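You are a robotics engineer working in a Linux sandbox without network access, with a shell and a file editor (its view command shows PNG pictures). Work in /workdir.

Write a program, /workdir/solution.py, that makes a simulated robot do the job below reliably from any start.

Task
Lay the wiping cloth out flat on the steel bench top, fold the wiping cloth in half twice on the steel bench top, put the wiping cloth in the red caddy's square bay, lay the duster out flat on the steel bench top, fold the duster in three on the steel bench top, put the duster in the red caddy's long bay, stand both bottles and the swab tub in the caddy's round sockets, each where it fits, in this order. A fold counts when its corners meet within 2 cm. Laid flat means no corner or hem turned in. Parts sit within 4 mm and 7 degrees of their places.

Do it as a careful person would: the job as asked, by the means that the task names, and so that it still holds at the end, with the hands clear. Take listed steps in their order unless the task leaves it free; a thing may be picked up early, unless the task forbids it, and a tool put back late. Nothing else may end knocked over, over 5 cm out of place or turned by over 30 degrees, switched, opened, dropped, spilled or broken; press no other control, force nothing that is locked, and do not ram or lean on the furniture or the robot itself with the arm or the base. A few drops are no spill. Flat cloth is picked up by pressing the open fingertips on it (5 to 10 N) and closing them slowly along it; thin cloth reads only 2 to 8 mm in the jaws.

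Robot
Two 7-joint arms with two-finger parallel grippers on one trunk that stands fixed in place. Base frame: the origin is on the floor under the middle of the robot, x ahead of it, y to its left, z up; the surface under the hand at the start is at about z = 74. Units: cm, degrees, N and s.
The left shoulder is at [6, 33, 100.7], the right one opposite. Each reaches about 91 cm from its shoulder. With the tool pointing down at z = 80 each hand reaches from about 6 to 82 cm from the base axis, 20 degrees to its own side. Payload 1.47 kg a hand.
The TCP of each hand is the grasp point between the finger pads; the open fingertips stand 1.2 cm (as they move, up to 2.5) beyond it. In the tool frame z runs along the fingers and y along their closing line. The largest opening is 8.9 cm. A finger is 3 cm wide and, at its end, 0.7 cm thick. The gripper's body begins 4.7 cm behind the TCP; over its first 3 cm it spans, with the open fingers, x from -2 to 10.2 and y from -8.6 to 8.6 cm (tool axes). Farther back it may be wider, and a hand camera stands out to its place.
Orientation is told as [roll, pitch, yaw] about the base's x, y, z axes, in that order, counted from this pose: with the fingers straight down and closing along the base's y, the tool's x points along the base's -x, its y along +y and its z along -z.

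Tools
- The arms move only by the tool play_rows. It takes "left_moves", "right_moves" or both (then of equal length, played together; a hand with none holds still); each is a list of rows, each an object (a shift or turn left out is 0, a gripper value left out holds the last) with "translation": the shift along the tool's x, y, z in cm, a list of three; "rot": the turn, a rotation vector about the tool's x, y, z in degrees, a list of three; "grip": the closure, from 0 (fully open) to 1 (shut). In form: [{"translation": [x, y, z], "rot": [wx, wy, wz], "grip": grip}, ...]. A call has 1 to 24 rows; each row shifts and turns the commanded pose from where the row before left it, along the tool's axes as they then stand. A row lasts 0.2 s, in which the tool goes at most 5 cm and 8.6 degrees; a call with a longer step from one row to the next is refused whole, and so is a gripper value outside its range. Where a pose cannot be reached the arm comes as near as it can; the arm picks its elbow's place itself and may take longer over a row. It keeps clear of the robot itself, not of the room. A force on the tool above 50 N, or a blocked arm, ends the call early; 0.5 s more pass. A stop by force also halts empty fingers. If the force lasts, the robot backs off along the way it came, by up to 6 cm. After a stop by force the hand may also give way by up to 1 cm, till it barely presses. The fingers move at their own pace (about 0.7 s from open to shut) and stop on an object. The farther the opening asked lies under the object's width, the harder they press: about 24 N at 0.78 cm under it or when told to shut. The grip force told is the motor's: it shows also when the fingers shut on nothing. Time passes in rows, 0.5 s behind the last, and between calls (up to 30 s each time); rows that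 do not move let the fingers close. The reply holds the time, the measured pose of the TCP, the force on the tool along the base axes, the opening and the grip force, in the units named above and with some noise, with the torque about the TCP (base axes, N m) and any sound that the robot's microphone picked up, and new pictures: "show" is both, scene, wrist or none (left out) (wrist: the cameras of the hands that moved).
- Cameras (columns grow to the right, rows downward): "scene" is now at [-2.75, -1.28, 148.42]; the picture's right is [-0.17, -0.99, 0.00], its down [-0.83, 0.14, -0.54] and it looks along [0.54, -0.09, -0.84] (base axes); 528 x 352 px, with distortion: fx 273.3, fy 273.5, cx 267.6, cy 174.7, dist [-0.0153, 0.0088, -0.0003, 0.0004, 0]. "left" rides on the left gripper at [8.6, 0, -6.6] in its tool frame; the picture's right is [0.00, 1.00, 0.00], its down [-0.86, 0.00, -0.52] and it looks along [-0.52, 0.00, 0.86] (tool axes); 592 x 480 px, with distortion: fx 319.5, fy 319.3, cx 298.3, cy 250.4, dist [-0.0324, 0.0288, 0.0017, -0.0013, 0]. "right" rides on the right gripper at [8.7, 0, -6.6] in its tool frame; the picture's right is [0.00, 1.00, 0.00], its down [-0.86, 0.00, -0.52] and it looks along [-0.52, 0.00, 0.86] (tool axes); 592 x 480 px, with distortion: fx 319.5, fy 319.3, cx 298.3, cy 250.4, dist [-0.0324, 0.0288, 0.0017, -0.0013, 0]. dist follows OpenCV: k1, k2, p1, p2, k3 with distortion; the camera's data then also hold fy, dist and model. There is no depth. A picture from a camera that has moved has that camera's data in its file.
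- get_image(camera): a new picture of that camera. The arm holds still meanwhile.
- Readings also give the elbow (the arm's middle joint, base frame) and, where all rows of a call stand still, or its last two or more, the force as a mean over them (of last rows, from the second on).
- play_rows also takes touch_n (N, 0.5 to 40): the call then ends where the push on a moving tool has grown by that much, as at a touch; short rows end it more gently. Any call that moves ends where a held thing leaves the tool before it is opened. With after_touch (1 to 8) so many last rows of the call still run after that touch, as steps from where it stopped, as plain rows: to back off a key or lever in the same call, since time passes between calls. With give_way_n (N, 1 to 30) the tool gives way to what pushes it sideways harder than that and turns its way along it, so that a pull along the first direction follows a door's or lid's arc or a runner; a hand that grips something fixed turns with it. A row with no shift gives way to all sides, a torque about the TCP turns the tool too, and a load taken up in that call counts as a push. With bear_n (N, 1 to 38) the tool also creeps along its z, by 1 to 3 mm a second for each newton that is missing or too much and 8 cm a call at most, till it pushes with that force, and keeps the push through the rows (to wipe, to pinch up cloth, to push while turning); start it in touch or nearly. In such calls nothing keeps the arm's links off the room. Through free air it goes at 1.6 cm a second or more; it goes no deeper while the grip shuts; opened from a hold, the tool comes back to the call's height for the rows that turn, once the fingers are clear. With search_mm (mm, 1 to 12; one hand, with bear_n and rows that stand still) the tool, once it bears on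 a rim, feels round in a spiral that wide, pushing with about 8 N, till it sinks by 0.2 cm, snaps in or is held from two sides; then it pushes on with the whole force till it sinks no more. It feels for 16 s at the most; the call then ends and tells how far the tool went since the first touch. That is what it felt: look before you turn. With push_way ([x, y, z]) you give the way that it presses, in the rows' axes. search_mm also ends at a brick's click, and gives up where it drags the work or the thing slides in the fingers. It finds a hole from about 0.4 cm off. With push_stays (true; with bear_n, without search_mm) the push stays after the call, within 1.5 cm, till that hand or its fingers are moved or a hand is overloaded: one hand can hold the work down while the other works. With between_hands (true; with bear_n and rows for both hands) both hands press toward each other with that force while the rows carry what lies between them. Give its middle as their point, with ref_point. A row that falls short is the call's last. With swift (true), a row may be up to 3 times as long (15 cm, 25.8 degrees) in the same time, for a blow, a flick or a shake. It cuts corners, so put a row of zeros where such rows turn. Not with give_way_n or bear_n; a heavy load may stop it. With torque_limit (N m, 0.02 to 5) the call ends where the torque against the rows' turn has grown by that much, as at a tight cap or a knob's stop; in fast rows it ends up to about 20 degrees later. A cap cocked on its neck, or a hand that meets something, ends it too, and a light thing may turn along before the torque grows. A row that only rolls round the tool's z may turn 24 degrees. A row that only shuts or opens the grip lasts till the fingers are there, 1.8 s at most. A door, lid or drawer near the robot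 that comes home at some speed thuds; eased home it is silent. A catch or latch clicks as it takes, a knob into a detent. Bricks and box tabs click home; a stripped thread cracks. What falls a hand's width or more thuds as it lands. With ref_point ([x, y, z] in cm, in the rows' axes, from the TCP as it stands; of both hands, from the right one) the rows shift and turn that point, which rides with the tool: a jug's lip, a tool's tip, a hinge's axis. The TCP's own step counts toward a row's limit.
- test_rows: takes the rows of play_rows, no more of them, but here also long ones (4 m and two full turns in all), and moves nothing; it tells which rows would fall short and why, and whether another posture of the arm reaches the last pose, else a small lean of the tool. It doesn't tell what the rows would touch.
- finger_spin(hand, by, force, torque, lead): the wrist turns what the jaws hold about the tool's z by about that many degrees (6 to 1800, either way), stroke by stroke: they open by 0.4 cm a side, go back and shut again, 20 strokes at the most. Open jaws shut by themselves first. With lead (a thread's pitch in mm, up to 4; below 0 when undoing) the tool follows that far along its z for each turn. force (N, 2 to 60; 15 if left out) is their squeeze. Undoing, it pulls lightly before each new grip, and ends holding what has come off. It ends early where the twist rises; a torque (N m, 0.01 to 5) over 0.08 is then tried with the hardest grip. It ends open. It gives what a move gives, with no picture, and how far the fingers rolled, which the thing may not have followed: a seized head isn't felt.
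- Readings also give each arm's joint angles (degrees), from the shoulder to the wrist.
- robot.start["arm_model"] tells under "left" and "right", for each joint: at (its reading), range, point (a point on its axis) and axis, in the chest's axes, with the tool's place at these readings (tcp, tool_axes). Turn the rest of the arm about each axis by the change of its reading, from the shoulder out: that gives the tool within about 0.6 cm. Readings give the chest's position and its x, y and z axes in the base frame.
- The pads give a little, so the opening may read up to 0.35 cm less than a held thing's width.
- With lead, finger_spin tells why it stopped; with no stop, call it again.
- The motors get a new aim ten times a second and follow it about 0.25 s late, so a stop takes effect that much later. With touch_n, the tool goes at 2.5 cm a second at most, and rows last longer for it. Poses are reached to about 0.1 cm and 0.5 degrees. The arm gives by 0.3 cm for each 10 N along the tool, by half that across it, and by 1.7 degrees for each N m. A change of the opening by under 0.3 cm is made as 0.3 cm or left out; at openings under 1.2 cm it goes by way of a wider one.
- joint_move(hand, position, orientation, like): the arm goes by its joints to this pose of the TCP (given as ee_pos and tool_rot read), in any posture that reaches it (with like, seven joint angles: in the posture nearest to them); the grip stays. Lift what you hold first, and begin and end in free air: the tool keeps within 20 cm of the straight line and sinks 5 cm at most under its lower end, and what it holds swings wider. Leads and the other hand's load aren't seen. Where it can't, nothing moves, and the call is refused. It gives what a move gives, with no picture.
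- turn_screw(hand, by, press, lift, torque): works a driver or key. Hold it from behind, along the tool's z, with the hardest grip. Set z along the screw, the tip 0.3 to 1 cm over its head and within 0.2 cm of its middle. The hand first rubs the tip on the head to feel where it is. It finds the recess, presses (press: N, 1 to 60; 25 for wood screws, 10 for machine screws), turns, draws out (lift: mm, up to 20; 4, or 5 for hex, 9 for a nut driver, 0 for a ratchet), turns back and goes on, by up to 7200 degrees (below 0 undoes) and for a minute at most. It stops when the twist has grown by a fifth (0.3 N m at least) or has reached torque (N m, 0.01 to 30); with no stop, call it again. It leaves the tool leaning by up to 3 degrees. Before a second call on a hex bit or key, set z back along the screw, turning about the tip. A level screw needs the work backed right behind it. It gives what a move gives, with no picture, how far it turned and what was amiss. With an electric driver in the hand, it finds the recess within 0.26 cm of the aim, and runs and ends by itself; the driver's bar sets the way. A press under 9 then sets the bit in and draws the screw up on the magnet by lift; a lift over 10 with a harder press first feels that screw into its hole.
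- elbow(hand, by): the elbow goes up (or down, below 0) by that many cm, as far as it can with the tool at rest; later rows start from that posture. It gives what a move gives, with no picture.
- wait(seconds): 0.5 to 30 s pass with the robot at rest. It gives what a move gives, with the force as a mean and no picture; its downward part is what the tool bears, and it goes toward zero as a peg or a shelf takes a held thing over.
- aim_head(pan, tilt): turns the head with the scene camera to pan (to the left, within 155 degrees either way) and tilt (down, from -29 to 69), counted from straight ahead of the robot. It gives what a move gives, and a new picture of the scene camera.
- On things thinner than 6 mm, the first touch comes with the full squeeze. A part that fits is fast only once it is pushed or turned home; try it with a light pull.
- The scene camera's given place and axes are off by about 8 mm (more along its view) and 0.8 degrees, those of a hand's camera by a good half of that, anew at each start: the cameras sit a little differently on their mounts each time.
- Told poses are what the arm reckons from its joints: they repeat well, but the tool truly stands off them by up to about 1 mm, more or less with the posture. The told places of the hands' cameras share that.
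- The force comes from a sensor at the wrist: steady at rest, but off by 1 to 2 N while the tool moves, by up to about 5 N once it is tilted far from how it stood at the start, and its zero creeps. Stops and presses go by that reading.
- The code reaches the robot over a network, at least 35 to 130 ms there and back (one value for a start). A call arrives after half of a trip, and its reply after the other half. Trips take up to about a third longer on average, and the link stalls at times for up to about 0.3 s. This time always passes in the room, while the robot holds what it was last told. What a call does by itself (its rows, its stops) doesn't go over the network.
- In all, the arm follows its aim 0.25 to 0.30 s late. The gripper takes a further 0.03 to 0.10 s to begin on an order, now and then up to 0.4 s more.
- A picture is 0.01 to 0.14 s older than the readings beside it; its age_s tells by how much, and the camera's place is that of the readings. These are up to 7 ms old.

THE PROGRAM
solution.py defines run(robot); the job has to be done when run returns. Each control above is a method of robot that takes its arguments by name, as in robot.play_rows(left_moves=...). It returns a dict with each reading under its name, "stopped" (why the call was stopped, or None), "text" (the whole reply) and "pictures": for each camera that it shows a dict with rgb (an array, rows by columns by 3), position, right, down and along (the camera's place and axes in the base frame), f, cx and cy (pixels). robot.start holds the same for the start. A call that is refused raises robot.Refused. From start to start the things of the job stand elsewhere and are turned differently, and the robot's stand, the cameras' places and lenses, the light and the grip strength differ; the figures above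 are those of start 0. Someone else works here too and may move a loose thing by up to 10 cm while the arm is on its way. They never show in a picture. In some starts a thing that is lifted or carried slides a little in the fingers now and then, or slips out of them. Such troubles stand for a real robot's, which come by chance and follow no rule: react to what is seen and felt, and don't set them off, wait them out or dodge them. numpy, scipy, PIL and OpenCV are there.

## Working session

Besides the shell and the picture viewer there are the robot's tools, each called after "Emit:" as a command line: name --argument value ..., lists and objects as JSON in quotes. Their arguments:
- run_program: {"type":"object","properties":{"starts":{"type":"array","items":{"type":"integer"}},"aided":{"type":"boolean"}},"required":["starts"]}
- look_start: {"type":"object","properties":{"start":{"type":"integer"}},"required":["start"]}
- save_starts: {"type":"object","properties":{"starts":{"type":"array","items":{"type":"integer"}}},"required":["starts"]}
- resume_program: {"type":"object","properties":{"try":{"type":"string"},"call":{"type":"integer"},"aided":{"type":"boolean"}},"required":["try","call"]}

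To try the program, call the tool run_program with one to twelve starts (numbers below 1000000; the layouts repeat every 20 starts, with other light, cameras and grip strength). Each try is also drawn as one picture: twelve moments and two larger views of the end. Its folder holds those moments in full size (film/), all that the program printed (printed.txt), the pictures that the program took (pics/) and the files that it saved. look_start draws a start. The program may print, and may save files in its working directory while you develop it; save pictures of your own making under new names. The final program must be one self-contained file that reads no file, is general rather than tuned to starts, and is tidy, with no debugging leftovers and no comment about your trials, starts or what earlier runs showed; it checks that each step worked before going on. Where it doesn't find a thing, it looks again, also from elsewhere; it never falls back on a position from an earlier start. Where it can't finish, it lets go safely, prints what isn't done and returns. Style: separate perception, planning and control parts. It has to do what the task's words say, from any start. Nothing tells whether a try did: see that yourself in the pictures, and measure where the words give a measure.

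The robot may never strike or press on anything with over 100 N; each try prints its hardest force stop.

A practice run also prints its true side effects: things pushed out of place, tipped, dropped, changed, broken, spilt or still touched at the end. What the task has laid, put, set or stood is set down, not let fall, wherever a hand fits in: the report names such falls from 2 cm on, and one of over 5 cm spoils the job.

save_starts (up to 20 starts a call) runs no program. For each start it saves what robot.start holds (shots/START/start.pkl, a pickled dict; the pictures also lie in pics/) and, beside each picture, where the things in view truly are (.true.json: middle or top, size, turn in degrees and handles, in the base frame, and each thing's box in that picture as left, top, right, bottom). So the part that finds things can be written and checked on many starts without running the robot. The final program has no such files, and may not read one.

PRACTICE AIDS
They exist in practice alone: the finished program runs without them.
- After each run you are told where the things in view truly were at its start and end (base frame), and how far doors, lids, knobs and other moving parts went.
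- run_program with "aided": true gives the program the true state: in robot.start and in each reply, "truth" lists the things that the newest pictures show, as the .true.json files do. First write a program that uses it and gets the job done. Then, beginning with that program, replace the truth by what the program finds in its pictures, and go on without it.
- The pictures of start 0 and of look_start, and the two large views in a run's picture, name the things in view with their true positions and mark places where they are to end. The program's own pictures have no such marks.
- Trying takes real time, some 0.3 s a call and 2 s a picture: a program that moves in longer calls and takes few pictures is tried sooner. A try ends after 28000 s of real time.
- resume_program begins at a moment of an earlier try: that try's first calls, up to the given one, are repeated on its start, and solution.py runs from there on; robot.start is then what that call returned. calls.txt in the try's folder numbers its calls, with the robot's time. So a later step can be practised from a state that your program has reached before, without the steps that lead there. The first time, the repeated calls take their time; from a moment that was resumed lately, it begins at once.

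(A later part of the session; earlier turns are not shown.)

Emit:
run_program --starts '[20,21,22,23,25,26,28,29,32,35,37,38]' --aided true

```text
start 20: the program ran to its end; ended at 340 s after 182 calls; force stops 0; side effects: none; picture: runs/029_start20/film.png
truly, at the start (base frame, cm): wiping cloth middle [32.4, 20.4, 75.8], its own corners [[28.6, 28.5, 74.2], [30.3, 18.9, 74.1], [39.1, 6.9, 74.1], [39.1, 27.9, 74.1]], 34% lying open; steel bench top top [56.0, -10.0, 74.0], turned -90.0 degrees; red caddy's square bay top [34.4, -38.0, 74.4], turned -90.0 degrees; duster middle [56.7, 19.1, 75.8], its own corners [[55.7, 29.6, 74.5], [56.5, 20.4, 74.1], [58.2, 7.1, 74.1], [54.9, 22.5, 77.9]], 24% lying open; red caddy's long bay top [40.5, -54.1, 74.4], turned -90.0 degrees; degreaser bottle middle [67.1, -54.5, 79.8], turned -174.0 degrees; swab tub middle [69.4, -25.1, 77.8], turned 173.0 degrees; primer bottle middle [79.9, -36.3, 79.0], turned -106.0 degrees; caddy middle [40.5, -44.5, 75.5], turned -90.0 degrees
truly, at the end (base frame, cm): wiping cloth middle [34.8, 31.4, 75.1], its own corners [[24.6, 30.0, 74.1], [31.3, 21.4, 74.1], [50.5, 21.8, 74.1], [40.6, 49.6, 74.1]], 63% lying open; steel bench top top [56.0, -10.0, 74.0], turned -90.0 degrees; red caddy's square bay top [34.4, -38.0, 74.4], turned -90.0 degrees; duster middle [44.8, 6.2, 74.2], its own corners [[28.5, 14.8, 74.1], [51.7, 20.1, 74.1], [61.0, -2.1, 75.2], [37.0, -9.6, 74.1]], 96% lying open; red caddy's long bay top [40.5, -54.1, 74.4], turned -90.0 degrees; degreaser bottle middle [50.2, -31.7, 80.2], turned -64.0 degrees; swab tub middle [50.1, -38.6, 78.2], turned 76.0 degrees; primer bottle middle [50.1, -44.5, 79.4], turned 167.0 degrees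; caddy middle [40.5, -44.5, 75.5], turned -90.0 degrees

start 21: the program ran to its end; ended at 506 s after 245 calls; force stops 0; side effects: wc caddy was pushed out of place; wc caddy is still touched; wc duster is still touched; picture: runs/029_start21/film.png
truly, at the start (base frame, cm): wiping cloth middle [31.9, 41.5, 75.7], its own corners [[30.3, 50.3, 74.1], [28.0, 41.1, 74.1], [34.7, 30.1, 74.1], [44.9, 46.2, 74.1]], 35% lying open; steel bench top top [56.0, 10.0, 74.0], turned -90.0 degrees; red caddy's square bay top [34.4, -17.9, 74.4], turned -90.0 degrees; duster middle [57.5, 39.7, 76.0], its own corners [[57.4, 48.3, 74.3], [57.0, 40.3, 74.1], [58.3, 28.7, 74.1], [58.3, 43.8, 77.0]], 21% lying open; red caddy's long bay top [40.5, -34.0, 74.4], turned -90.0 degrees; degreaser bottle middle [64.6, -10.3, 79.8], turned -61.0 degrees; swab tub middle [71.3, -32.7, 77.8], turned 142.0 degrees; primer bottle middle [74.4, -11.6, 79.0], turned 49.0 degrees; caddy middle [40.5, -24.5, 75.5], turned -90.0 degrees
truly, at the end (base frame, cm): wiping cloth middle [33.1, 58.3, 74.7], its own corners [[34.6, 70.5, 74.1], [28.9, 60.6, 74.1], [25.2, 41.8, 74.1], [48.9, 54.8, 74.1]], 53% lying open; steel bench top top [56.0, 10.0, 74.0], turned -90.0 degrees; red caddy's square bay top [24.6, -18.9, 74.4], turned -85.0 degrees; duster middle [67.2, 19.1, 97.6], its own corners [[61.1, 34.3, 101.7], [65.5, 15.3, 99.3], [74.4, 7.2, 85.5], [65.6, 14.5, 102.0]], 23% lying open; red caddy's long bay top [32.0, -34.5, 74.4], turned -85.0 degrees; degreaser bottle middle [39.9, -11.5, 80.2], turned 12.0 degrees; swab tub middle [40.3, -18.3, 78.2], turned 50.0 degrees; primer bottle middle [40.9, -24.2, 79.4], turned 126.0 degrees

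start 22: the program ran to its end; ended at 381 s after 193 calls; force stops 0; side effects: none; picture: runs/029_start22/film.png
truly, at the start (base frame, cm): wiping cloth middle [30.7, 49.4, 75.6], its own corners [[30.5, 57.6, 74.1], [30.5, 49.4, 74.1], [34.3, 38.5, 74.1], [41.5, 54.3, 74.1]], 36% lying open; steel bench top top [56.0, 20.0, 74.0], turned -90.0 degrees; red caddy's square bay top [34.4, -7.9, 74.4], turned -90.0 degrees; duster middle [55.8, 49.6, 75.7], its own corners [[57.7, 58.6, 74.4], [56.5, 50.8, 74.1], [52.8, 38.2, 74.1], [56.4, 52.7, 79.0]], 23% lying open; red caddy's long bay top [40.5, -24.0, 74.4], turned -90.0 degrees; degreaser bottle middle [68.8, -0.8, 79.8], turned -53.0 degrees; swab tub middle [67.7, -21.6, 77.8], turned 80.0 degrees; primer bottle middle [53.3, -38.3, 79.0], turned -143.0 degrees
truly, at the end (base frame, cm): wiping cloth middle [32.5, 71.7, 74.8], its own corners [[34.0, 82.5, 74.2], [33.5, 72.4, 74.1], [23.2, 56.1, 74.1], [48.4, 67.4, 74.1]], 54% lying open; steel bench top top [56.0, 20.0, 74.0], turned -90.0 degrees; red caddy's square bay top [34.4, -7.9, 74.4], turned -90.0 degrees; duster middle [49.7, 27.8, 74.1], its own corners [[31.7, 34.3, 74.1], [56.0, 44.9, 74.9], [66.8, 21.6, 74.6], [43.2, 10.5, 74.1]], 98% lying open; red caddy's long bay top [40.5, -24.0, 74.4], turned -90.0 degrees; degreaser bottle middle [50.1, -1.7, 80.2], turned 9.0 degrees; swab tub middle [50.2, -8.6, 78.2], turned -20.0 degrees; primer bottle middle [50.1, -14.6, 79.4], turned 134.0 degrees; caddy middle [40.5, -14.5, 75.5], turned -90.0 degrees

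start 23: the program ran to its end; ended at 568 s after 287 calls; force stops 0; side effects: wc duster is still touched; picture: runs/029_start23/film.png
truly, at the start (base frame, cm): wiping cloth middle [32.1, 29.5, 75.6], its own corners [[29.8, 38.1, 74.1], [27.4, 27.8, 74.1], [32.5, 15.9, 74.1], [43.6, 35.8, 74.1]], 34% lying open; steel bench top top [56.0, 0.0, 74.0], turned -90.0 degrees; red caddy's square bay top [34.4, -28.0, 74.4], turned -90.0 degrees; duster middle [55.9, 25.1, 75.8], its own corners [[54.3, 34.2, 74.5], [55.4, 25.6, 74.1], [55.7, 14.0, 74.1], [56.5, 29.2, 77.5]], 21% lying open; red caddy's long bay top [40.5, -44.1, 74.4], turned -90.0 degrees; degreaser bottle middle [70.7, -11.7, 79.8], turned 52.0 degrees; swab tub middle [71.8, -37.6, 77.8], turned 20.0 degrees; primer bottle middle [70.4, -48.1, 79.0], turned -56.0 degrees; caddy middle [40.5, -34.5, 75.5], turned -90.0 degrees
truly, at the end (base frame, cm): wiping cloth middle [34.2, 45.8, 75.0], its own corners [[29.1, 50.1, 74.1], [28.2, 41.7, 74.1], [38.0, 28.3, 74.1], [47.9, 55.5, 74.1]], 53% lying open; steel bench top top [56.0, 0.0, 74.0], turned -90.0 degrees; red caddy's square bay top [34.5, -28.9, 74.4], turned -94.0 degrees; duster middle [63.3, 19.4, 97.2], its own corners [[63.9, 32.8, 83.5], [58.5, 24.2, 100.5], [66.0, 4.6, 102.5], [58.6, 23.2, 100.7]], 21% lying open; red caddy's long bay top [39.5, -45.3, 74.4], turned -94.0 degrees; degreaser bottle middle [50.6, -23.6, 80.2], turned 116.0 degrees; swab tub middle [50.0, -30.5, 78.2], turned -102.0 degrees; primer bottle middle [49.8, -36.5, 79.4], turned 168.0 degrees

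start 25: the program ran to its end; ended at 447 s after 238 calls; force stops 0; side effects: none; picture: runs/029_start25/film.png
truly, at the start (base frame, cm): wiping cloth middle [32.2, 36.7, 75.9], its own corners [[28.9, 45.6, 74.1], [26.4, 35.2, 74.1], [37.4, 26.6, 74.1], [45.3, 42.9, 74.1]], 34% lying open; steel bench top top [56.0, 10.0, 74.0], turned -90.0 degrees; red caddy's square bay top [34.4, -17.9, 74.4], turned -90.0 degrees; duster middle [58.1, 33.0, 76.0], its own corners [[59.1, 42.1, 74.4], [57.7, 34.2, 74.2], [53.5, 22.7, 74.1], [59.8, 36.1, 78.1]], 20% lying open; red caddy's long bay top [40.5, -34.0, 74.4], turned -90.0 degrees; degreaser bottle middle [63.7, 1.5, 79.8], turned -33.0 degrees; swab tub middle [64.1, -38.6, 77.8], turned 16.0 degrees; primer bottle middle [73.3, -14.2, 79.0], turned 170.0 degrees
truly, at the end (base frame, cm): wiping cloth middle [34.0, 55.2, 74.9], its own corners [[28.0, 56.0, 74.1], [26.8, 49.9, 74.1], [43.3, 38.4, 74.1], [47.2, 67.6, 74.1]], 62% lying open; red caddy's square bay top [34.4, -18.0, 74.4], turned -90.0 degrees; duster middle [44.1, 17.2, 74.2], its own corners [[52.1, 33.7, 74.9], [27.8, 24.8, 75.0], [36.5, 0.8, 74.1], [60.9, 9.3, 74.1]], 99% lying open; red caddy's long bay top [40.5, -34.1, 74.4], turned -90.0 degrees; swab tub middle [50.0, -18.6, 78.2], turned -68.0 degrees; primer bottle middle [50.0, -24.7, 79.4], turned 64.0 degrees

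start 26: the program ran to its end; ended at 677 s after 342 calls; force stops 0; side effects: wc caddy was pushed out of place; picture: runs/029_start26/film.png
truly, at the start (base frame, cm): wiping cloth middle [38.0, 18.5, 75.7], its own corners [[35.0, 26.6, 74.1], [35.2, 17.2, 74.1], [42.5, 8.4, 74.1], [50.5, 24.4, 74.1]], 34% lying open; steel bench top top [61.0, -5.0, 74.0], turned -90.0 degrees; red caddy's square bay top [39.4, -33.0, 74.4], turned -90.0 degrees; duster middle [61.1, 17.4, 75.9], its own corners [[65.5, 25.9, 74.5], [61.7, 17.6, 74.1], [58.6, 7.8, 74.1], [61.7, 20.0, 79.5]], 21% lying open; red caddy's long bay top [45.5, -49.1, 74.4], turned -90.0 degrees; degreaser bottle middle [72.3, -29.5, 79.8], turned 176.0 degrees; swab tub middle [69.2, -13.2, 77.8], turned 158.0 degrees; primer bottle middle [72.5, -40.7, 79.0], turned 174.0 degrees; caddy middle [45.5, -39.5, 75.5], turned -90.0 degrees
truly, at the end (base frame, cm): wiping cloth middle [39.3, 39.9, 75.0], its own corners [[33.8, 42.4, 74.1], [35.8, 34.7, 74.1], [42.9, 22.9, 74.1], [52.6, 50.5, 74.1]], 52% lying open; steel bench top top [61.0, -5.0, 74.0], turned -90.0 degrees; red caddy's square bay top [30.1, -33.3, 74.4], turned -86.0 degrees; duster middle [49.2, 2.8, 74.2], its own corners [[36.8, 12.2, 74.5], [46.3, -12.2, 74.1], [66.0, -4.7, 74.2], [55.9, 18.6, 75.6]], 89% lying open; red caddy's long bay top [37.3, -49.0, 74.4], turned -86.0 degrees; degreaser bottle middle [45.5, -26.2, 80.2], turned -92.0 degrees; swab tub middle [54.8, -32.9, 77.8], turned 44.0 degrees; primer bottle middle [74.9, -40.4, 75.5], turned 92.0 degrees; caddy middle [36.7, -39.4, 75.5], turned -86.0 degrees

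start 28: the program ran to its end; ended at 467 s after 245 calls; force stops 0; side effects: none; picture: runs/029_start28/film.png
truly, at the start (base frame, cm): wiping cloth middle [31.7, 26.9, 75.9], its own corners [[30.5, 35.7, 74.1], [30.3, 26.2, 74.1], [34.8, 16.7, 74.1], [42.2, 31.1, 74.1]], 31% lying open; steel bench top top [56.0, 0.0, 74.0], turned -90.0 degrees; red caddy's square bay top [34.4, -28.0, 74.4], turned -90.0 degrees; duster middle [54.0, 24.2, 75.9], its own corners [[55.7, 33.5, 74.4], [53.5, 24.9, 74.2], [55.0, 13.9, 74.1], [54.6, 27.2, 78.1]], 22% lying open; red caddy's long bay top [40.5, -44.1, 74.4], turned -90.0 degrees; degreaser bottle middle [66.0, -45.6, 79.8], turned 165.0 degrees; swab tub middle [72.6, -22.2, 77.8], turned -99.0 degrees; primer bottle middle [81.6, -29.8, 79.0], turned -12.0 degrees; caddy middle [40.5, -34.5, 75.5], turned -90.0 degrees
truly, at the end (base frame, cm): wiping cloth middle [33.2, 49.8, 75.0], its own corners [[33.8, 62.5, 74.1], [33.0, 51.7, 74.1], [27.0, 33.3, 74.1], [44.7, 42.9, 74.1]], 41% lying open; steel bench top top [56.0, 0.0, 74.0], turned -90.0 degrees; red caddy's square bay top [34.4, -28.0, 74.4], turned -90.0 degrees; duster middle [48.0, 6.0, 74.3], its own corners [[52.0, 19.4, 74.1], [34.3, 11.5, 74.1], [41.8, -10.6, 74.4], [60.1, 0.7, 74.4]], 92% lying open; red caddy's long bay top [40.5, -44.1, 74.4], turned -90.0 degrees; degreaser bottle middle [50.1, -21.9, 80.2], turned -93.0 degrees; swab tub middle [50.1, -28.6, 78.2], turned 167.0 degrees; primer bottle middle [50.0, -34.7, 79.4], turned -105.0 degrees; caddy middle [40.5, -34.5, 75.5], turned -90.0 degrees

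start 29: the program ran to its end; ended at 476 s after 244 calls; force stops 0; side effects: none; picture: runs/029_start29/film.png
truly, at the start (base frame, cm): wiping cloth middle [31.4, 39.4, 75.6], its own corners [[28.6, 47.0, 74.1], [26.2, 37.9, 74.1], [35.9, 27.2, 74.1], [42.2, 45.9, 74.1]], 36% lying open; steel bench top top [56.0, 10.0, 74.0], turned -90.0 degrees; red caddy's square bay top [34.4, -17.9, 74.4], turned -90.0 degrees; duster middle [57.5, 37.6, 75.7], its own corners [[63.0, 46.3, 74.4], [57.5, 37.3, 74.1], [54.8, 28.0, 74.1], [56.7, 38.4, 78.2]], 26% lying open; red caddy's long bay top [40.5, -34.0, 74.4], turned -90.0 degrees; degreaser bottle middle [56.0, 2.0, 79.8], turned -165.0 degrees; swab tub middle [69.8, -24.3, 77.8], turned -44.0 degrees; primer bottle middle [60.9, -35.7, 79.0], turned -36.0 degrees; caddy middle [40.5, -24.5, 75.5], turned -90.0 degrees
truly, at the end (base frame, cm): wiping cloth middle [34.5, 53.0, 74.9], its own corners [[26.3, 51.6, 74.1], [25.3, 43.6, 74.1], [48.2, 39.6, 74.1], [45.1, 69.2, 74.1]], 67% lying open; steel bench top top [56.0, 10.0, 74.0], turned -90.0 degrees; red caddy's square bay top [34.4, -17.9, 74.4], turned -90.0 degrees; duster middle [48.2, 17.0, 74.2], its own corners [[42.2, 0.1, 74.1], [60.3, 13.5, 74.1], [52.1, 29.4, 74.3], [31.0, 23.3, 75.0]], 93% lying open; red caddy's long bay top [40.5, -34.0, 74.4], turned -90.0 degrees; degreaser bottle middle [50.1, -11.6, 80.2], turned -110.0 degrees; swab tub middle [50.0, -18.5, 78.2], turned -142.0 degrees; caddy middle [40.5, -24.5, 75.5], turned -90.0 degrees

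start 32: the program ran to its end; ended at 396 s after 204 calls; force stops 0; side effects: none; picture: runs/029_start32/film.png
truly, at the start (base frame, cm): wiping cloth middle [38.3, 19.9, 75.5], its own corners [[37.3, 28.1, 74.1], [32.3, 20.2, 74.1], [40.8, 7.7, 74.1], [49.7, 23.9, 74.1]], 35% lying open; steel bench top top [61.0, -5.0, 74.0], turned -90.0 degrees; red caddy's square bay top [39.4, -33.0, 74.4], turned -90.0 degrees; duster middle [60.5, 26.9, 76.0], its own corners [[62.7, 35.9, 74.5], [60.0, 27.8, 74.1], [59.6, 16.8, 74.1], [61.6, 30.2, 78.1]], 20% lying open; red caddy's long bay top [45.5, -49.1, 74.4], turned -90.0 degrees; degreaser bottle middle [71.6, -14.4, 79.8], turned 91.0 degrees; swab tub middle [73.6, -37.9, 77.8], turned 63.0 degrees; primer bottle middle [69.9, -25.4, 79.0], turned -21.0 degrees; caddy middle [45.5, -39.5, 75.5], turned -90.0 degrees
truly, at the end (base frame, cm): wiping cloth middle [38.3, 42.9, 74.7], its own corners [[38.6, 56.7, 74.1], [31.8, 46.0, 74.1], [34.2, 25.6, 74.1], [53.5, 39.2, 74.1]], 50% lying open; steel bench top top [61.0, -5.0, 74.0], turned -90.0 degrees; red caddy's square bay top [39.4, -33.4, 74.4], turned -92.0 degrees; duster middle [46.1, 2.1, 74.1], its own corners [[28.8, 9.5, 74.9], [39.0, -13.9, 75.8], [63.6, -5.4, 74.2], [53.4, 19.0, 74.2]], 99% lying open; red caddy's long bay top [45.0, -49.6, 74.4], turned -92.0 degrees; degreaser bottle middle [55.3, -27.6, 80.2], turned 164.0 degrees; swab tub middle [55.0, -34.4, 78.2], turned -23.0 degrees; primer bottle middle [55.0, -40.5, 79.4], turned -120.0 degrees; caddy middle [45.3, -40.1, 75.5], turned -92.0 degrees

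start 35: the program ran to its end; ended at 481 s after 251 calls; force stops 0; side effects: wc duster is still touched; picture: runs/029_start35/film.png
truly, at the start (base frame, cm): wiping cloth middle [42.0, 41.5, 75.5], its own corners [[41.5, 50.1, 74.1], [38.3, 40.8, 74.1], [39.2, 26.9, 74.1], [54.4, 43.9, 74.1]], 36% lying open; steel bench top top [66.0, 15.0, 74.0], turned -90.0 degrees; red caddy's square bay top [44.4, -12.9, 74.4], turned -90.0 degrees; duster middle [68.7, 40.3, 75.8], its own corners [[71.8, 49.1, 74.3], [68.8, 40.9, 74.1], [66.5, 29.9, 74.1], [70.5, 43.8, 77.5]], 22% lying open; red caddy's long bay top [50.5, -29.0, 74.4], turned -90.0 degrees; degreaser bottle middle [73.2, -32.6, 79.8], turned -39.0 degrees; swab tub middle [79.9, -0.6, 77.8], turned 35.0 degrees; primer bottle middle [72.6, -17.6, 79.0], turned 81.0 degrees
truly, at the end (base frame, cm): wiping cloth middle [41.0, 67.2, 74.8], its own corners [[42.8, 78.5, 74.1], [37.0, 67.7, 74.1], [30.2, 54.2, 74.1], [56.5, 62.3, 74.1]], 51% lying open; steel bench top top [66.0, 15.0, 74.0], turned -90.0 degrees; red caddy's square bay top [44.4, -12.9, 74.4], turned -90.0 degrees; duster middle [58.0, 19.9, 74.4], its own corners [[48.8, 6.0, 77.5], [68.2, 15.5, 74.4], [58.4, 37.9, 75.0], [66.8, 18.4, 76.5]], 48% lying open; degreaser bottle middle [60.2, -6.8, 80.2], turned 51.0 degrees; swab tub middle [60.1, -13.5, 78.2], turned 101.0 degrees; primer bottle middle [60.2, -19.6, 79.4], turned -23.0 degrees; caddy middle [50.5, -19.5, 75.5], turned -90.0 degrees

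start 37: the program ran to its end; ended at 497 s after 257 calls; force stops 0; side effects: none; picture: runs/029_start37/film.png
truly, at the start (base frame, cm): wiping cloth middle [37.4, 23.3, 75.7], its own corners [[36.0, 31.8, 74.1], [35.4, 22.6, 74.1], [38.5, 10.8, 74.1], [49.5, 27.4, 74.1]], 36% lying open; steel bench top top [61.0, 0.0, 74.0], turned -90.0 degrees; red caddy's square bay top [39.4, -28.0, 74.4], turned -90.0 degrees; duster middle [68.1, 31.7, 75.7], its own corners [[66.6, 42.3, 74.3], [66.5, 32.8, 74.1], [65.4, 20.0, 74.1], [67.3, 34.6, 78.9]], 24% lying open; red caddy's long bay top [45.5, -44.1, 74.4], turned -90.0 degrees; degreaser bottle middle [66.5, -9.4, 79.8], turned 148.0 degrees; swab tub middle [82.2, -17.6, 77.8], turned 15.0 degrees; primer bottle middle [67.1, -27.2, 79.0], turned 53.0 degrees; caddy middle [45.5, -34.5, 75.5], turned -90.0 degrees
truly, at the end (base frame, cm): wiping cloth middle [37.2, 47.9, 74.8], its own corners [[36.7, 60.6, 74.1], [33.2, 46.6, 74.1], [30.6, 30.3, 74.1], [54.5, 46.5, 74.1]], 60% lying open; steel bench top top [61.0, 0.0, 74.0], turned -90.0 degrees; red caddy's square bay top [39.2, -29.2, 74.4], turned -88.0 degrees; duster middle [43.0, 4.9, 74.3], its own corners [[32.7, 20.7, 75.4], [51.4, 8.2, 74.1], [45.2, -13.6, 75.7], [51.8, 7.3, 76.3]], 52% lying open; red caddy's long bay top [45.7, -45.1, 74.4], turned -88.0 degrees; swab tub middle [55.0, -29.3, 78.2], turned 95.0 degrees; primer bottle middle [55.0, -35.5, 79.4], turned -41.0 degrees; caddy middle [45.4, -35.6, 75.5], turned -88.0 degrees

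start 38: the program ran to its end; ended at 382 s after 189 calls; force stops 0; side effects: none; picture: runs/029_start38/film.png
truly, at the start (base frame, cm): wiping cloth middle [40.1, 21.1, 75.6], its own corners [[35.1, 29.9, 74.1], [36.8, 18.4, 74.1], [46.5, 10.8, 74.1], [49.9, 31.6, 74.1]], 35% lying open; steel bench top top [66.0, -10.0, 74.0], turned -90.0 degrees; red caddy's square bay top [44.4, -38.0, 74.4], turned -90.0 degrees; duster middle [66.1, 25.2, 75.5], its own corners [[67.9, 35.1, 74.4], [66.7, 26.9, 74.1], [62.8, 15.4, 74.1], [54.4, 29.1, 74.1]], 31% lying open; red caddy's long bay top [50.5, -54.1, 74.4], turned -90.0 degrees; degreaser bottle middle [72.9, -25.1, 79.8], turned 83.0 degrees; swab tub middle [85.5, -43.1, 77.8], turned -52.0 degrees; primer bottle middle [64.6, -22.0, 79.0], turned 51.0 degrees; caddy middle [50.5, -44.5, 75.5], turned -90.0 degrees
truly, at the end (base frame, cm): wiping cloth middle [43.8, 34.7, 75.2], its own corners [[34.8, 35.4, 74.1], [39.0, 23.8, 74.1], [55.8, 22.6, 74.1], [52.8, 52.0, 74.1]], 63% lying open; steel bench top top [66.0, -10.0, 74.0], turned -90.0 degrees; red caddy's square bay top [45.0, -38.1, 74.4], turned -91.0 degrees; duster middle [54.7, 3.3, 74.2], its own corners [[36.9, 9.7, 74.1], [60.4, 19.8, 74.5], [72.4, -2.4, 74.9], [49.7, -10.6, 74.1]], 98% lying open; red caddy's long bay top [50.9, -54.2, 74.4], turned -91.0 degrees; degreaser bottle middle [60.9, -32.0, 80.2], turned 166.0 degrees; swab tub middle [60.7, -38.7, 78.2], turned 44.0 degrees; primer bottle middle [60.6, -45.0, 79.4], turned -64.0 degrees; caddy middle [51.0, -44.7, 75.5], turned -91.0 degrees
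```

```bash
cd /workdir; for s in 21 23 26; do echo == $s; sed '/SEATED/q' runs/029_start$s/log.txt | cut -c1-200 | sed 's/array//g; s/np.float[0-9]*//g' | grep -v "t=3[0-9] "| head -48; done
```

```text
== 21
[28] t=42 r=46   find deg [-0.02  0.01] [([0.5, 9. ]), ([0.88, 1.  ])] true ([64.6, -10.3, 79.8], 0)
[35] t=58 r=65     touch over goal -0.1 F [-0.1 -0.2  0. ] T [-0.04  0.    0.01]
[35] t=58 r=65 set_down deg True calls 2 off [ 0.03 -0.01 -0.1 ] w 4.12 F [-0.1 -0.2  0. ] lean 0 yaw 270
[39] t=62 r=70   find deg [ 0.05 -0.03] [([0.56, 9.  ]), ([0.93, 1.  ])] true ([50.1, -11.7, 80.2], 0)
[42] t=66 r=75   socket pri [0. 0.] vs true (([ 9.56, -0.05]), -90.0) [(0.4970316)]
[44] t=70 r=80   find pri [-0.02 -0.02] [([0.65, 9.  ]), ([0.79, 1.  ])] true ([74.4, -11.6, 79.0], 0)
[51] t=87 r=102     touch over goal -0.1 F [-0.1 -0.7  0.3] T [-0.07  0.04  0.02]
[51] t=87 r=102 set_down pri True calls 2 off [ 0.08 -0.06 -0.1 ] w 2.96 F [-0.1 -0.7  0.3] lean 6 yaw 270
[55] t=92 r=107   find pri [0.04 0.07] [([0.71, 9.  ]), ([0.72, 1.  ])] true ([50.1, -24.5, 79.4], 0)
[58] t=96 r=111   socket swa [-0.01 -0.01] vs true (([9.56, 6.04]), -90.0) [(0.376837)]
[60] t=98 r=115   find swa [0.05 0.04] [([ 0.87, 13.42]), ([0.49, 1.  ])] true ([71.3, -32.7, 77.8], 0)
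[67] t=113 r=131     touch over goal 1.91 F [ 1.5 -0.1  0.6] T [ 0.06 -0.18  0.02]
[70] t=132 r=166     touch over goal 1.93 F [-0.1 -0.4  1.1] T [ 0.04 -0.05  0.  ]
[70] t=132 r=166 set_down swa False calls 5 off [-0.42 -0.62  1.93] w 5.48 F [-0.1 -0.4  1.1] lean 0 yaw 90
[73] t=140 r=180     touch over goal 2.3 F [ 0.4 -0.3 -0.1] T [0.07 0.01 0.01]
[76] t=160 r=224     touch over goal 2.31 F [ 0.6 -0.1  0.1] T [ 0.05 -0.02  0.  ]
[76] t=160 r=224 set_down swa False calls 5 off [-0.2  -0.68  2.31] w 5.48 F [ 0.6 -0.1  0.1] lean 0 yaw 180
[80] t=165 r=237   find swa [-0.08 -0.02] [([ 0.97, 15.6 ]), ([0.84, 1.  ])] true ([71.5, -33.3, 77.8], 0)
[82] t=167 r=243   socket swa [-0.45  0.55] vs true (([18.12,  7.1 ]), -85.0) [(0.052816857)]
[86] t=171 r=254   socket swa [-0.01 -0.05] vs true (([9.  , 6.79]), -85.0) [(0.35423556)]
[88] t=174 r=261   find swa [-0.04  0.04] [([ 0.86, 13.01]), ([0.46, 1.  ])] true ([71.5, -33.3, 77.8], 0)
[95] t=190 r=295     touch over goal 0.01 F [ 0.4 -0.2  0. ] T [0.01 0.03 0.01]
[95] t=190 r=295 set_down swa True calls 2 off [ 0.02 -0.03  0.01] w 5.45 F [ 0.4 -0.2  0. ] lean 0 yaw 95
[99] t=195 r=314   find swa [0.   0.13] [([ 0.94, 16.79]), ([1., 1.])] true ([40.5, -18.3, 78.2], 0)
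[99] t=195 r=314 SEATED ['deg', 'pri', 'swa']
== 23
[2] t=5 r=3 joint_move left [  -8.71  -30.09    0.    130.39    0.     79.7  -188.71] [  21.8  -33.8  -23.9  135.   -13.4   76.9 -175.3] 1.8s out 8.1
[3] t=11 r=8 joint_move right [ 22.09 -25.09   0.   131.81   0.    73.28 202.09] [-36.7 -40.3  46.9 135.2  29.1  76.7 175.1] 6.6s out 15.9
[26] t=44 r=45   find deg None [] true ([70.7, -11.7, 79.8], 0)
[26] t=44 r=45   find pri [0.05 0.14] [([0.65, 9.  ]), ([0.78, 1.  ])] true ([70.4, -48.1, 79.0], 0)
[26] t=44 r=45   find swa [ 0.17 -0.01] [([ 0.97, 14.6 ]), ([0.92, 1.  ])] true ([71.8, -37.6, 77.8], 0)
[28] t=48 r=49   socket deg [0.04 0.  ] vs true (([ 9.59, 12.56]), -90.0) [(0.53606987)]
[31] t=52 r=53   find deg [-0.11 -0.19] [([0.47, 9.  ]), ([0.82, 1.  ])] true ([70.7, -11.7, 79.8], 0)
[38] t=67 r=72     touch over goal -0.14 F [ 0.2 -0.2  0.4] T [0.01 0.   0.  ]
[38] t=67 r=72 set_down deg True calls 2 off [-0.02  0.05 -0.14] w 4.11 F [ 0.2 -0.2  0.4] lean 0 yaw 270
[42] t=71 r=76   find deg [ 0.05 -0.2 ] [([0.54, 9.  ]), ([0.83, 1.  ])] true ([50.1, -21.7, 80.2], 0)
[45] t=76 r=81   socket pri [0.04 0.  ] vs true (([ 9.59, -0.24]), -90.0) [(0.47453788)]
[48] t=80 r=86   find pri [-0.14 -0.09] [([0.62, 9.  ]), ([0.79, 1.  ])] true ([70.4, -48.1, 79.0], 0)
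[55] t=94 r=106     touch over goal 2.06 F [-0.1  0.8 -0.1] T [ 0.06  0.04 -0.01]
[58] t=115 r=138     touch over goal -0.11 F [1.  0.6 1.1] T [-0.03  0.03  0.  ]
[58] t=115 r=138 set_down pri True calls 5 off [-0.19 -0.62 -0.11] w 2.97 F [1.  0.6 1.1] lean 0 yaw 90
[62] t=119 r=144   find pri [-0.05  0.  ] [([0.68, 9.  ]), ([0.69, 1.  ])] true ([49.9, -35.6, 79.4], 0)
[65] t=123 r=149   find pri [-0.12 -0.08] [([0.67, 9.  ]), ([0.73, 1.  ])] true ([49.9, -35.6, 79.4], 0)
[67] t=125 r=151   socket pri [ 0.08 -0.8 ] vs true (([ 9.63, -0.44]), -92.0) [(0.15856123)]
[71] t=129 r=159   socket pri [ 0.08 -0.04] vs true (([ 9.61, -0.59]), -92.0) [(0.24842252)]
[73] t=130 r=163   find pri [-0.44  0.04] [([0.71, 9.  ]), ([0.62, 1.  ])] true ([49.9, -35.6, 79.4], 0)
[80] t=144 r=186     touch over goal 1.99 F [-0.1  0.1  0.6] T [-0.02  0.02  0.  ]
[81] t=152 r=203    ! stopped stopped in row 3 (right hand): it sank and bears again, or is held from two sides; the commanded pose is now the measured one
[83] t=154 r=208     touch over goal -0.4 F [-0.2  0.   0.3] T [-0.02 -0.02  0.  ]
[83] t=154 r=208 set_down pri True calls 5 off [ 0.01  0.54 -0.4 ] w 2.97 F [-0.2  0.   0.3] lean 0 yaw 88
[87] t=159 r=215   find pri [-0.09 -0.05] [([0.68, 9.  ]), ([0.67, 1.  ])] true ([50.1, -35.6, 79.4], 0)
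[90] t=163 r=222   socket swa [-0.05 -0.09] vs true (([9.78, 5.56]), -92.0) [(0.3819417)]
[92] t=165 r=227   find swa [-0.16 -0.1 ] [([ 0.88, 13.21]), ([0.49, 1.  ])] true ([71.8, -37.6, 77.8], 0)
[97] t=174 r=243    ! stopped in row 10 (right hand): the held thing left the tool; the commanded pose is now the measured one
[97] t=174 r=243    follow: stopped in row 10 (right hand): the held thing left the tool goal {'right': (([ 50.18, -29.64,  82.15]), 88)} | r tip [ 58.51 -32.72  82.09] yaw 122 F [0.1 0.  0.5] w 
[102] t=181 r=255   find swa None [] true ([62.8, -36.0, 77.8], 0)
[104] t=183 r=260   find swa [-0.06 -0.22] [([ 0.91, 13.66]), ([0.77, 1.  ])] true ([62.8, -36.0, 77.8], 0)
[106] t=185 r=265   socket swa [-0.05 -0.09] vs true (([9.78, 5.56]), -92.0) [(0.38553742)]
[108] t=187 r=269   find swa [-0.24 -0.1 ] [([ 0.85, 13.33]), ([0.87, 1.  ])] true ([62.8, -36.0, 77.8], 0)
[115] t=201 r=303     touch over goal 2.22 F [0.1 1.3 0.3] T [ 0.04 -0.06  0.  ]
[118] t=222 r=349     touch over goal -0.01 F [0.2 0.4 0.7] T [ 0.01 -0.04  0.  ]
[118] t=222 r=349 set_down swa True calls 5 off [-0.17 -0.6  -0.01] w 5.43 F [0.2 0.4 0.7] lean 0 yaw 88
[122] t=226 r=354   find swa [-0.06  0.04] [([ 0.95, 15.57]), ([0.95, 1.  ])] true ([50.0, -30.5, 78.2], 0)
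[125] t=230 r=359   find swa None [] true ([50.0, -30.5, 78.2], 0)
[127] t=233 r=363   find swa [-0.17 -0.5 ] [([ 0.92, 15.  ]), ([0.85, 1.  ])] true ([50.0, -30.5, 78.2], 0)
[129] t=235 r=367   socket swa [-0.09 -0.81] vs true (([10.04,  5.44]), -94.0) [(0.08664495)]
[133] t=239 r=373   socket swa [0.03 0.03] vs true (([10.01,  5.24]), -94.0) [(0.15525642)]
[133] t=239 r=373 TROUBLE there is no way to move the swab tub
[133] t=239 r=373 SEATED ['deg', 'pri']
== 26
[25] t=40 r=44   socket deg [0.04 0.  ] vs true (([ 9.47, 12.76]), -90.0) [(0.5503304)]
[27] t=42 r=47   find deg [-0.34  0.01] [([0.46, 9.  ]), ([0.79, 1.  ])] true ([72.3, -29.5, 79.8], 0)
[34] t=57 r=63     touch over goal 2.03 F [-0.2 -0.1 -1.1] T [ 0.02 -0.03  0.  ]
[37] t=77 r=90     touch over goal -0.1 F [0.1 1.  0.2] T [ 0.1  -0.04  0.  ]
[37] t=77 r=90 set_down deg True calls 5 off [ 0.58  0.04 -0.1 ] w 4.13 F [0.1 1.  0.2] lean 0 yaw 270
[41] t=81 r=95   find deg [-0.11 -0.14] [([0.55, 9.  ]), ([0.81, 1.  ])] true ([55.6, -26.4, 80.2], 0)
[44] t=85 r=101   socket pri [0.28 0.52] vs true (([ 9.51, -0.22]), -91.0) [(0.4688549)]
[46] t=88 r=106   find pri [-0.15  0.07] [([0.64, 9.  ]), ([0.73, 1.  ])] true ([72.5, -40.7, 79.0], 0)
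[51] t=98 r=118    ! stopped in row 6 (right hand): the held thing left the tool; the commanded pose is now the measured one
[51] t=98 r=118    follow: stopped in row 6 (right hand): the held thing left the tool; goal {'right': (([ 55.21, -39.02,  82.05]), 90)} | r tip [ 65.46 -39.94  81.97] yaw 140 F [ 0.  -0.3 -0.4] 
[56] t=105 r=128   find pri None [([0.47, 9.  ]), ([0.56, 0.  ])] true ([74.9, -40.4, 75.5], 90)
[58] t=108 r=133   find pri None [([0.09, 9.  ]), ([0.48, 0.  ])] true ([74.9, -40.4, 75.5], 90)
[60] t=110 r=140   find pri None [([0.13, 9.  ]), ([0.5, 0. ])] true ([74.9, -40.4, 75.5], 90)
[62] t=113 r=144   find pri [1.99 1.57] [([0.53, 9.  ]), ([0.61, 1.  ])] true ([74.9, -40.4, 75.5], 90)
[64] t=115 r=148   socket pri [0.32 0.52] vs true (([ 9.55, -0.22]), -91.0) [(0.46735758)]
[68] t=119 r=156   socket pri [0.04 0.  ] vs true (([ 9.51, -0.24]), -91.0) [(0.461531)]
[70] t=122 r=161   find pri None [([0.01, 9.  ]), ([0.49, 0.  ]), ([0.08, 9.  ]), ([0.52, 0.  ])] true ([74.9, -40.4, 75.5], 90)
[73] t=126 r=168   find pri None [([0.44, 9.  ]), ([0.56, 0.  ])] true ([74.9, -40.4, 75.5], 90)
[75] t=128 r=172   find pri None [([0.2, 9. ]), ([0.48, 0.  ])] true ([74.9, -40.4, 75.5], 90)
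[77] t=131 r=177   find pri None [([0.22, 9.  ]), ([0.49, 0.  ])] true ([74.9, -40.4, 75.5], 90)
[79] t=133 r=182   find pri [1.99 1.75] [([0.54, 9.  ]), ([0.6, 1. ])] true ([74.9, -40.4, 75.5], 90)
[81] t=135 r=186   find pri None [([0.01, 9.  ]), ([0.49, 0.  ]), ([0.08, 9.  ]), ([0.51, 0.  ])] true ([74.9, -40.4, 75.5], 90)
[84] t=138 r=192   find pri None [([0.45, 9.  ]), ([0.56, 0.  ])] true ([74.9, -40.4, 75.5], 90)
[86] t=141 r=196   find pri None [([0.21, 9.  ]), ([0.48, 0.  ])] true ([74.9, -40.4, 75.5], 90)
[88] t=143 r=202   find pri None [([0.13, 9.  ]), ([0.5, 0. ])] true ([74.9, -40.4, 75.5], 90)
[90] t=146 r=207   find pri [1.99 1.7 ] [([0.53, 9.  ]), ([0.6, 1. ])] true ([74.9, -40.4, 75.5], 90)
[92] t=148 r=211   find pri None [([0.01, 9.  ]), ([0.49, 0.  ]), ([0.08, 9.  ]), ([0.51, 0.  ])] true ([74.9, -40.4, 75.5], 90)
[95] t=152 r=219   find pri None [([0.45, 9.  ]), ([0.56, 0.  ])] true ([74.9, -40.4, 75.5], 90)
[97] t=154 r=224   find pri None [([0.2, 9. ]), ([0.48, 0.  ])] true ([74.9, -40.4, 75.5], 90)
[99] t=157 r=230   find pri None [([0.24, 9.  ]), ([0.51, 0.  ])] true ([74.9, -40.4, 75.5], 90)
[101] t=160 r=234   find pri [1.99 1.77] [([0.55, 9.  ]), ([0.6, 1. ])] true ([74.9, -40.4, 75.5], 90)
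[103] t=162 r=239   find pri None [([0.01, 9.  ]), ([0.49, 0.  ]), ([0.08, 9.  ]), ([0.51, 0.  ])] true ([74.9, -40.4, 75.5], 90)
[106] t=165 r=245   find pri None [([0.43, 9.  ]), ([0.56, 0.  ])] true ([74.9, -40.4, 75.5], 90)
[108] t=167 r=250   find pri None [([0.15, 9.  ]), ([0.48, 0.  ])] true ([74.9, -40.4, 75.5], 90)
[110] t=170 r=255   find pri None [([0.16, 9.  ]), ([0.51, 0.  ])] true ([74.9, -40.4, 75.5], 90)
[112] t=173 r=262   find pri [2.   1.71] [([0.53, 9.  ]), ([0.6, 1. ])] true ([74.9, -40.4, 75.5], 90)
[114] t=176 r=267   find pri None [([0.01, 9.  ]), ([0.49, 0.  ]), ([0.08, 9.  ]), ([0.5, 0. ])] true ([74.9, -40.4, 75.5], 90)
[117] t=180 r=275   find pri None [([0.47, 9.  ]), ([0.56, 0.  ])] true ([74.9, -40.4, 75.5], 90)
[119] t=182 r=279   find pri None [([0.22, 9.  ]), ([0.47, 0.  ])] true ([74.9, -40.4, 75.5], 90)
[121] t=185 r=283   find pri None [([0.15, 9.  ]), ([0.5, 0. ])] true ([74.9, -40.4, 75.5], 90)
[123] t=188 r=286   find pri [1.97 1.76] [([0.55, 9.  ]), ([0.59, 1.  ])] true ([74.9, -40.4, 75.5], 90)
[125] t=190 r=288   find pri None [([0.01, 9.  ]), ([0.49, 0.  ]), ([0.08, 9.  ]), ([0.5, 0. ])] true ([74.9, -40.4, 75.5], 90)
[125] t=190 r=288 TROUBLE the primer bottle can't be gripped
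[128] t=194 r=299   socket swa [-0.01 -0.01] vs true (([9.55, 5.85]), -91.0) [(0.38147613)]
[130] t=198 r=303   find swa [-0.3  -0.06] [([ 0.79, 11.13]), ([0.54, 1.  ])] true ([69.2, -13.2, 77.8], 0)
[137] t=214 r=323     touch over goal 1.84 F [ 0.4 -0.2  0.4] T [ 0.02 -0.03  0.  ]
[140] t=232 r=356     touch over goal 1.83 F [ 0.  -0.1  0.2] T [0.   0.03 0.  ]
[140] t=232 r=356 set_down swa False calls 5 off [-0.41 -0.63  1.83] w 5.47 F [ 0.  -0.1  0.2] lean 0 yaw 89
```

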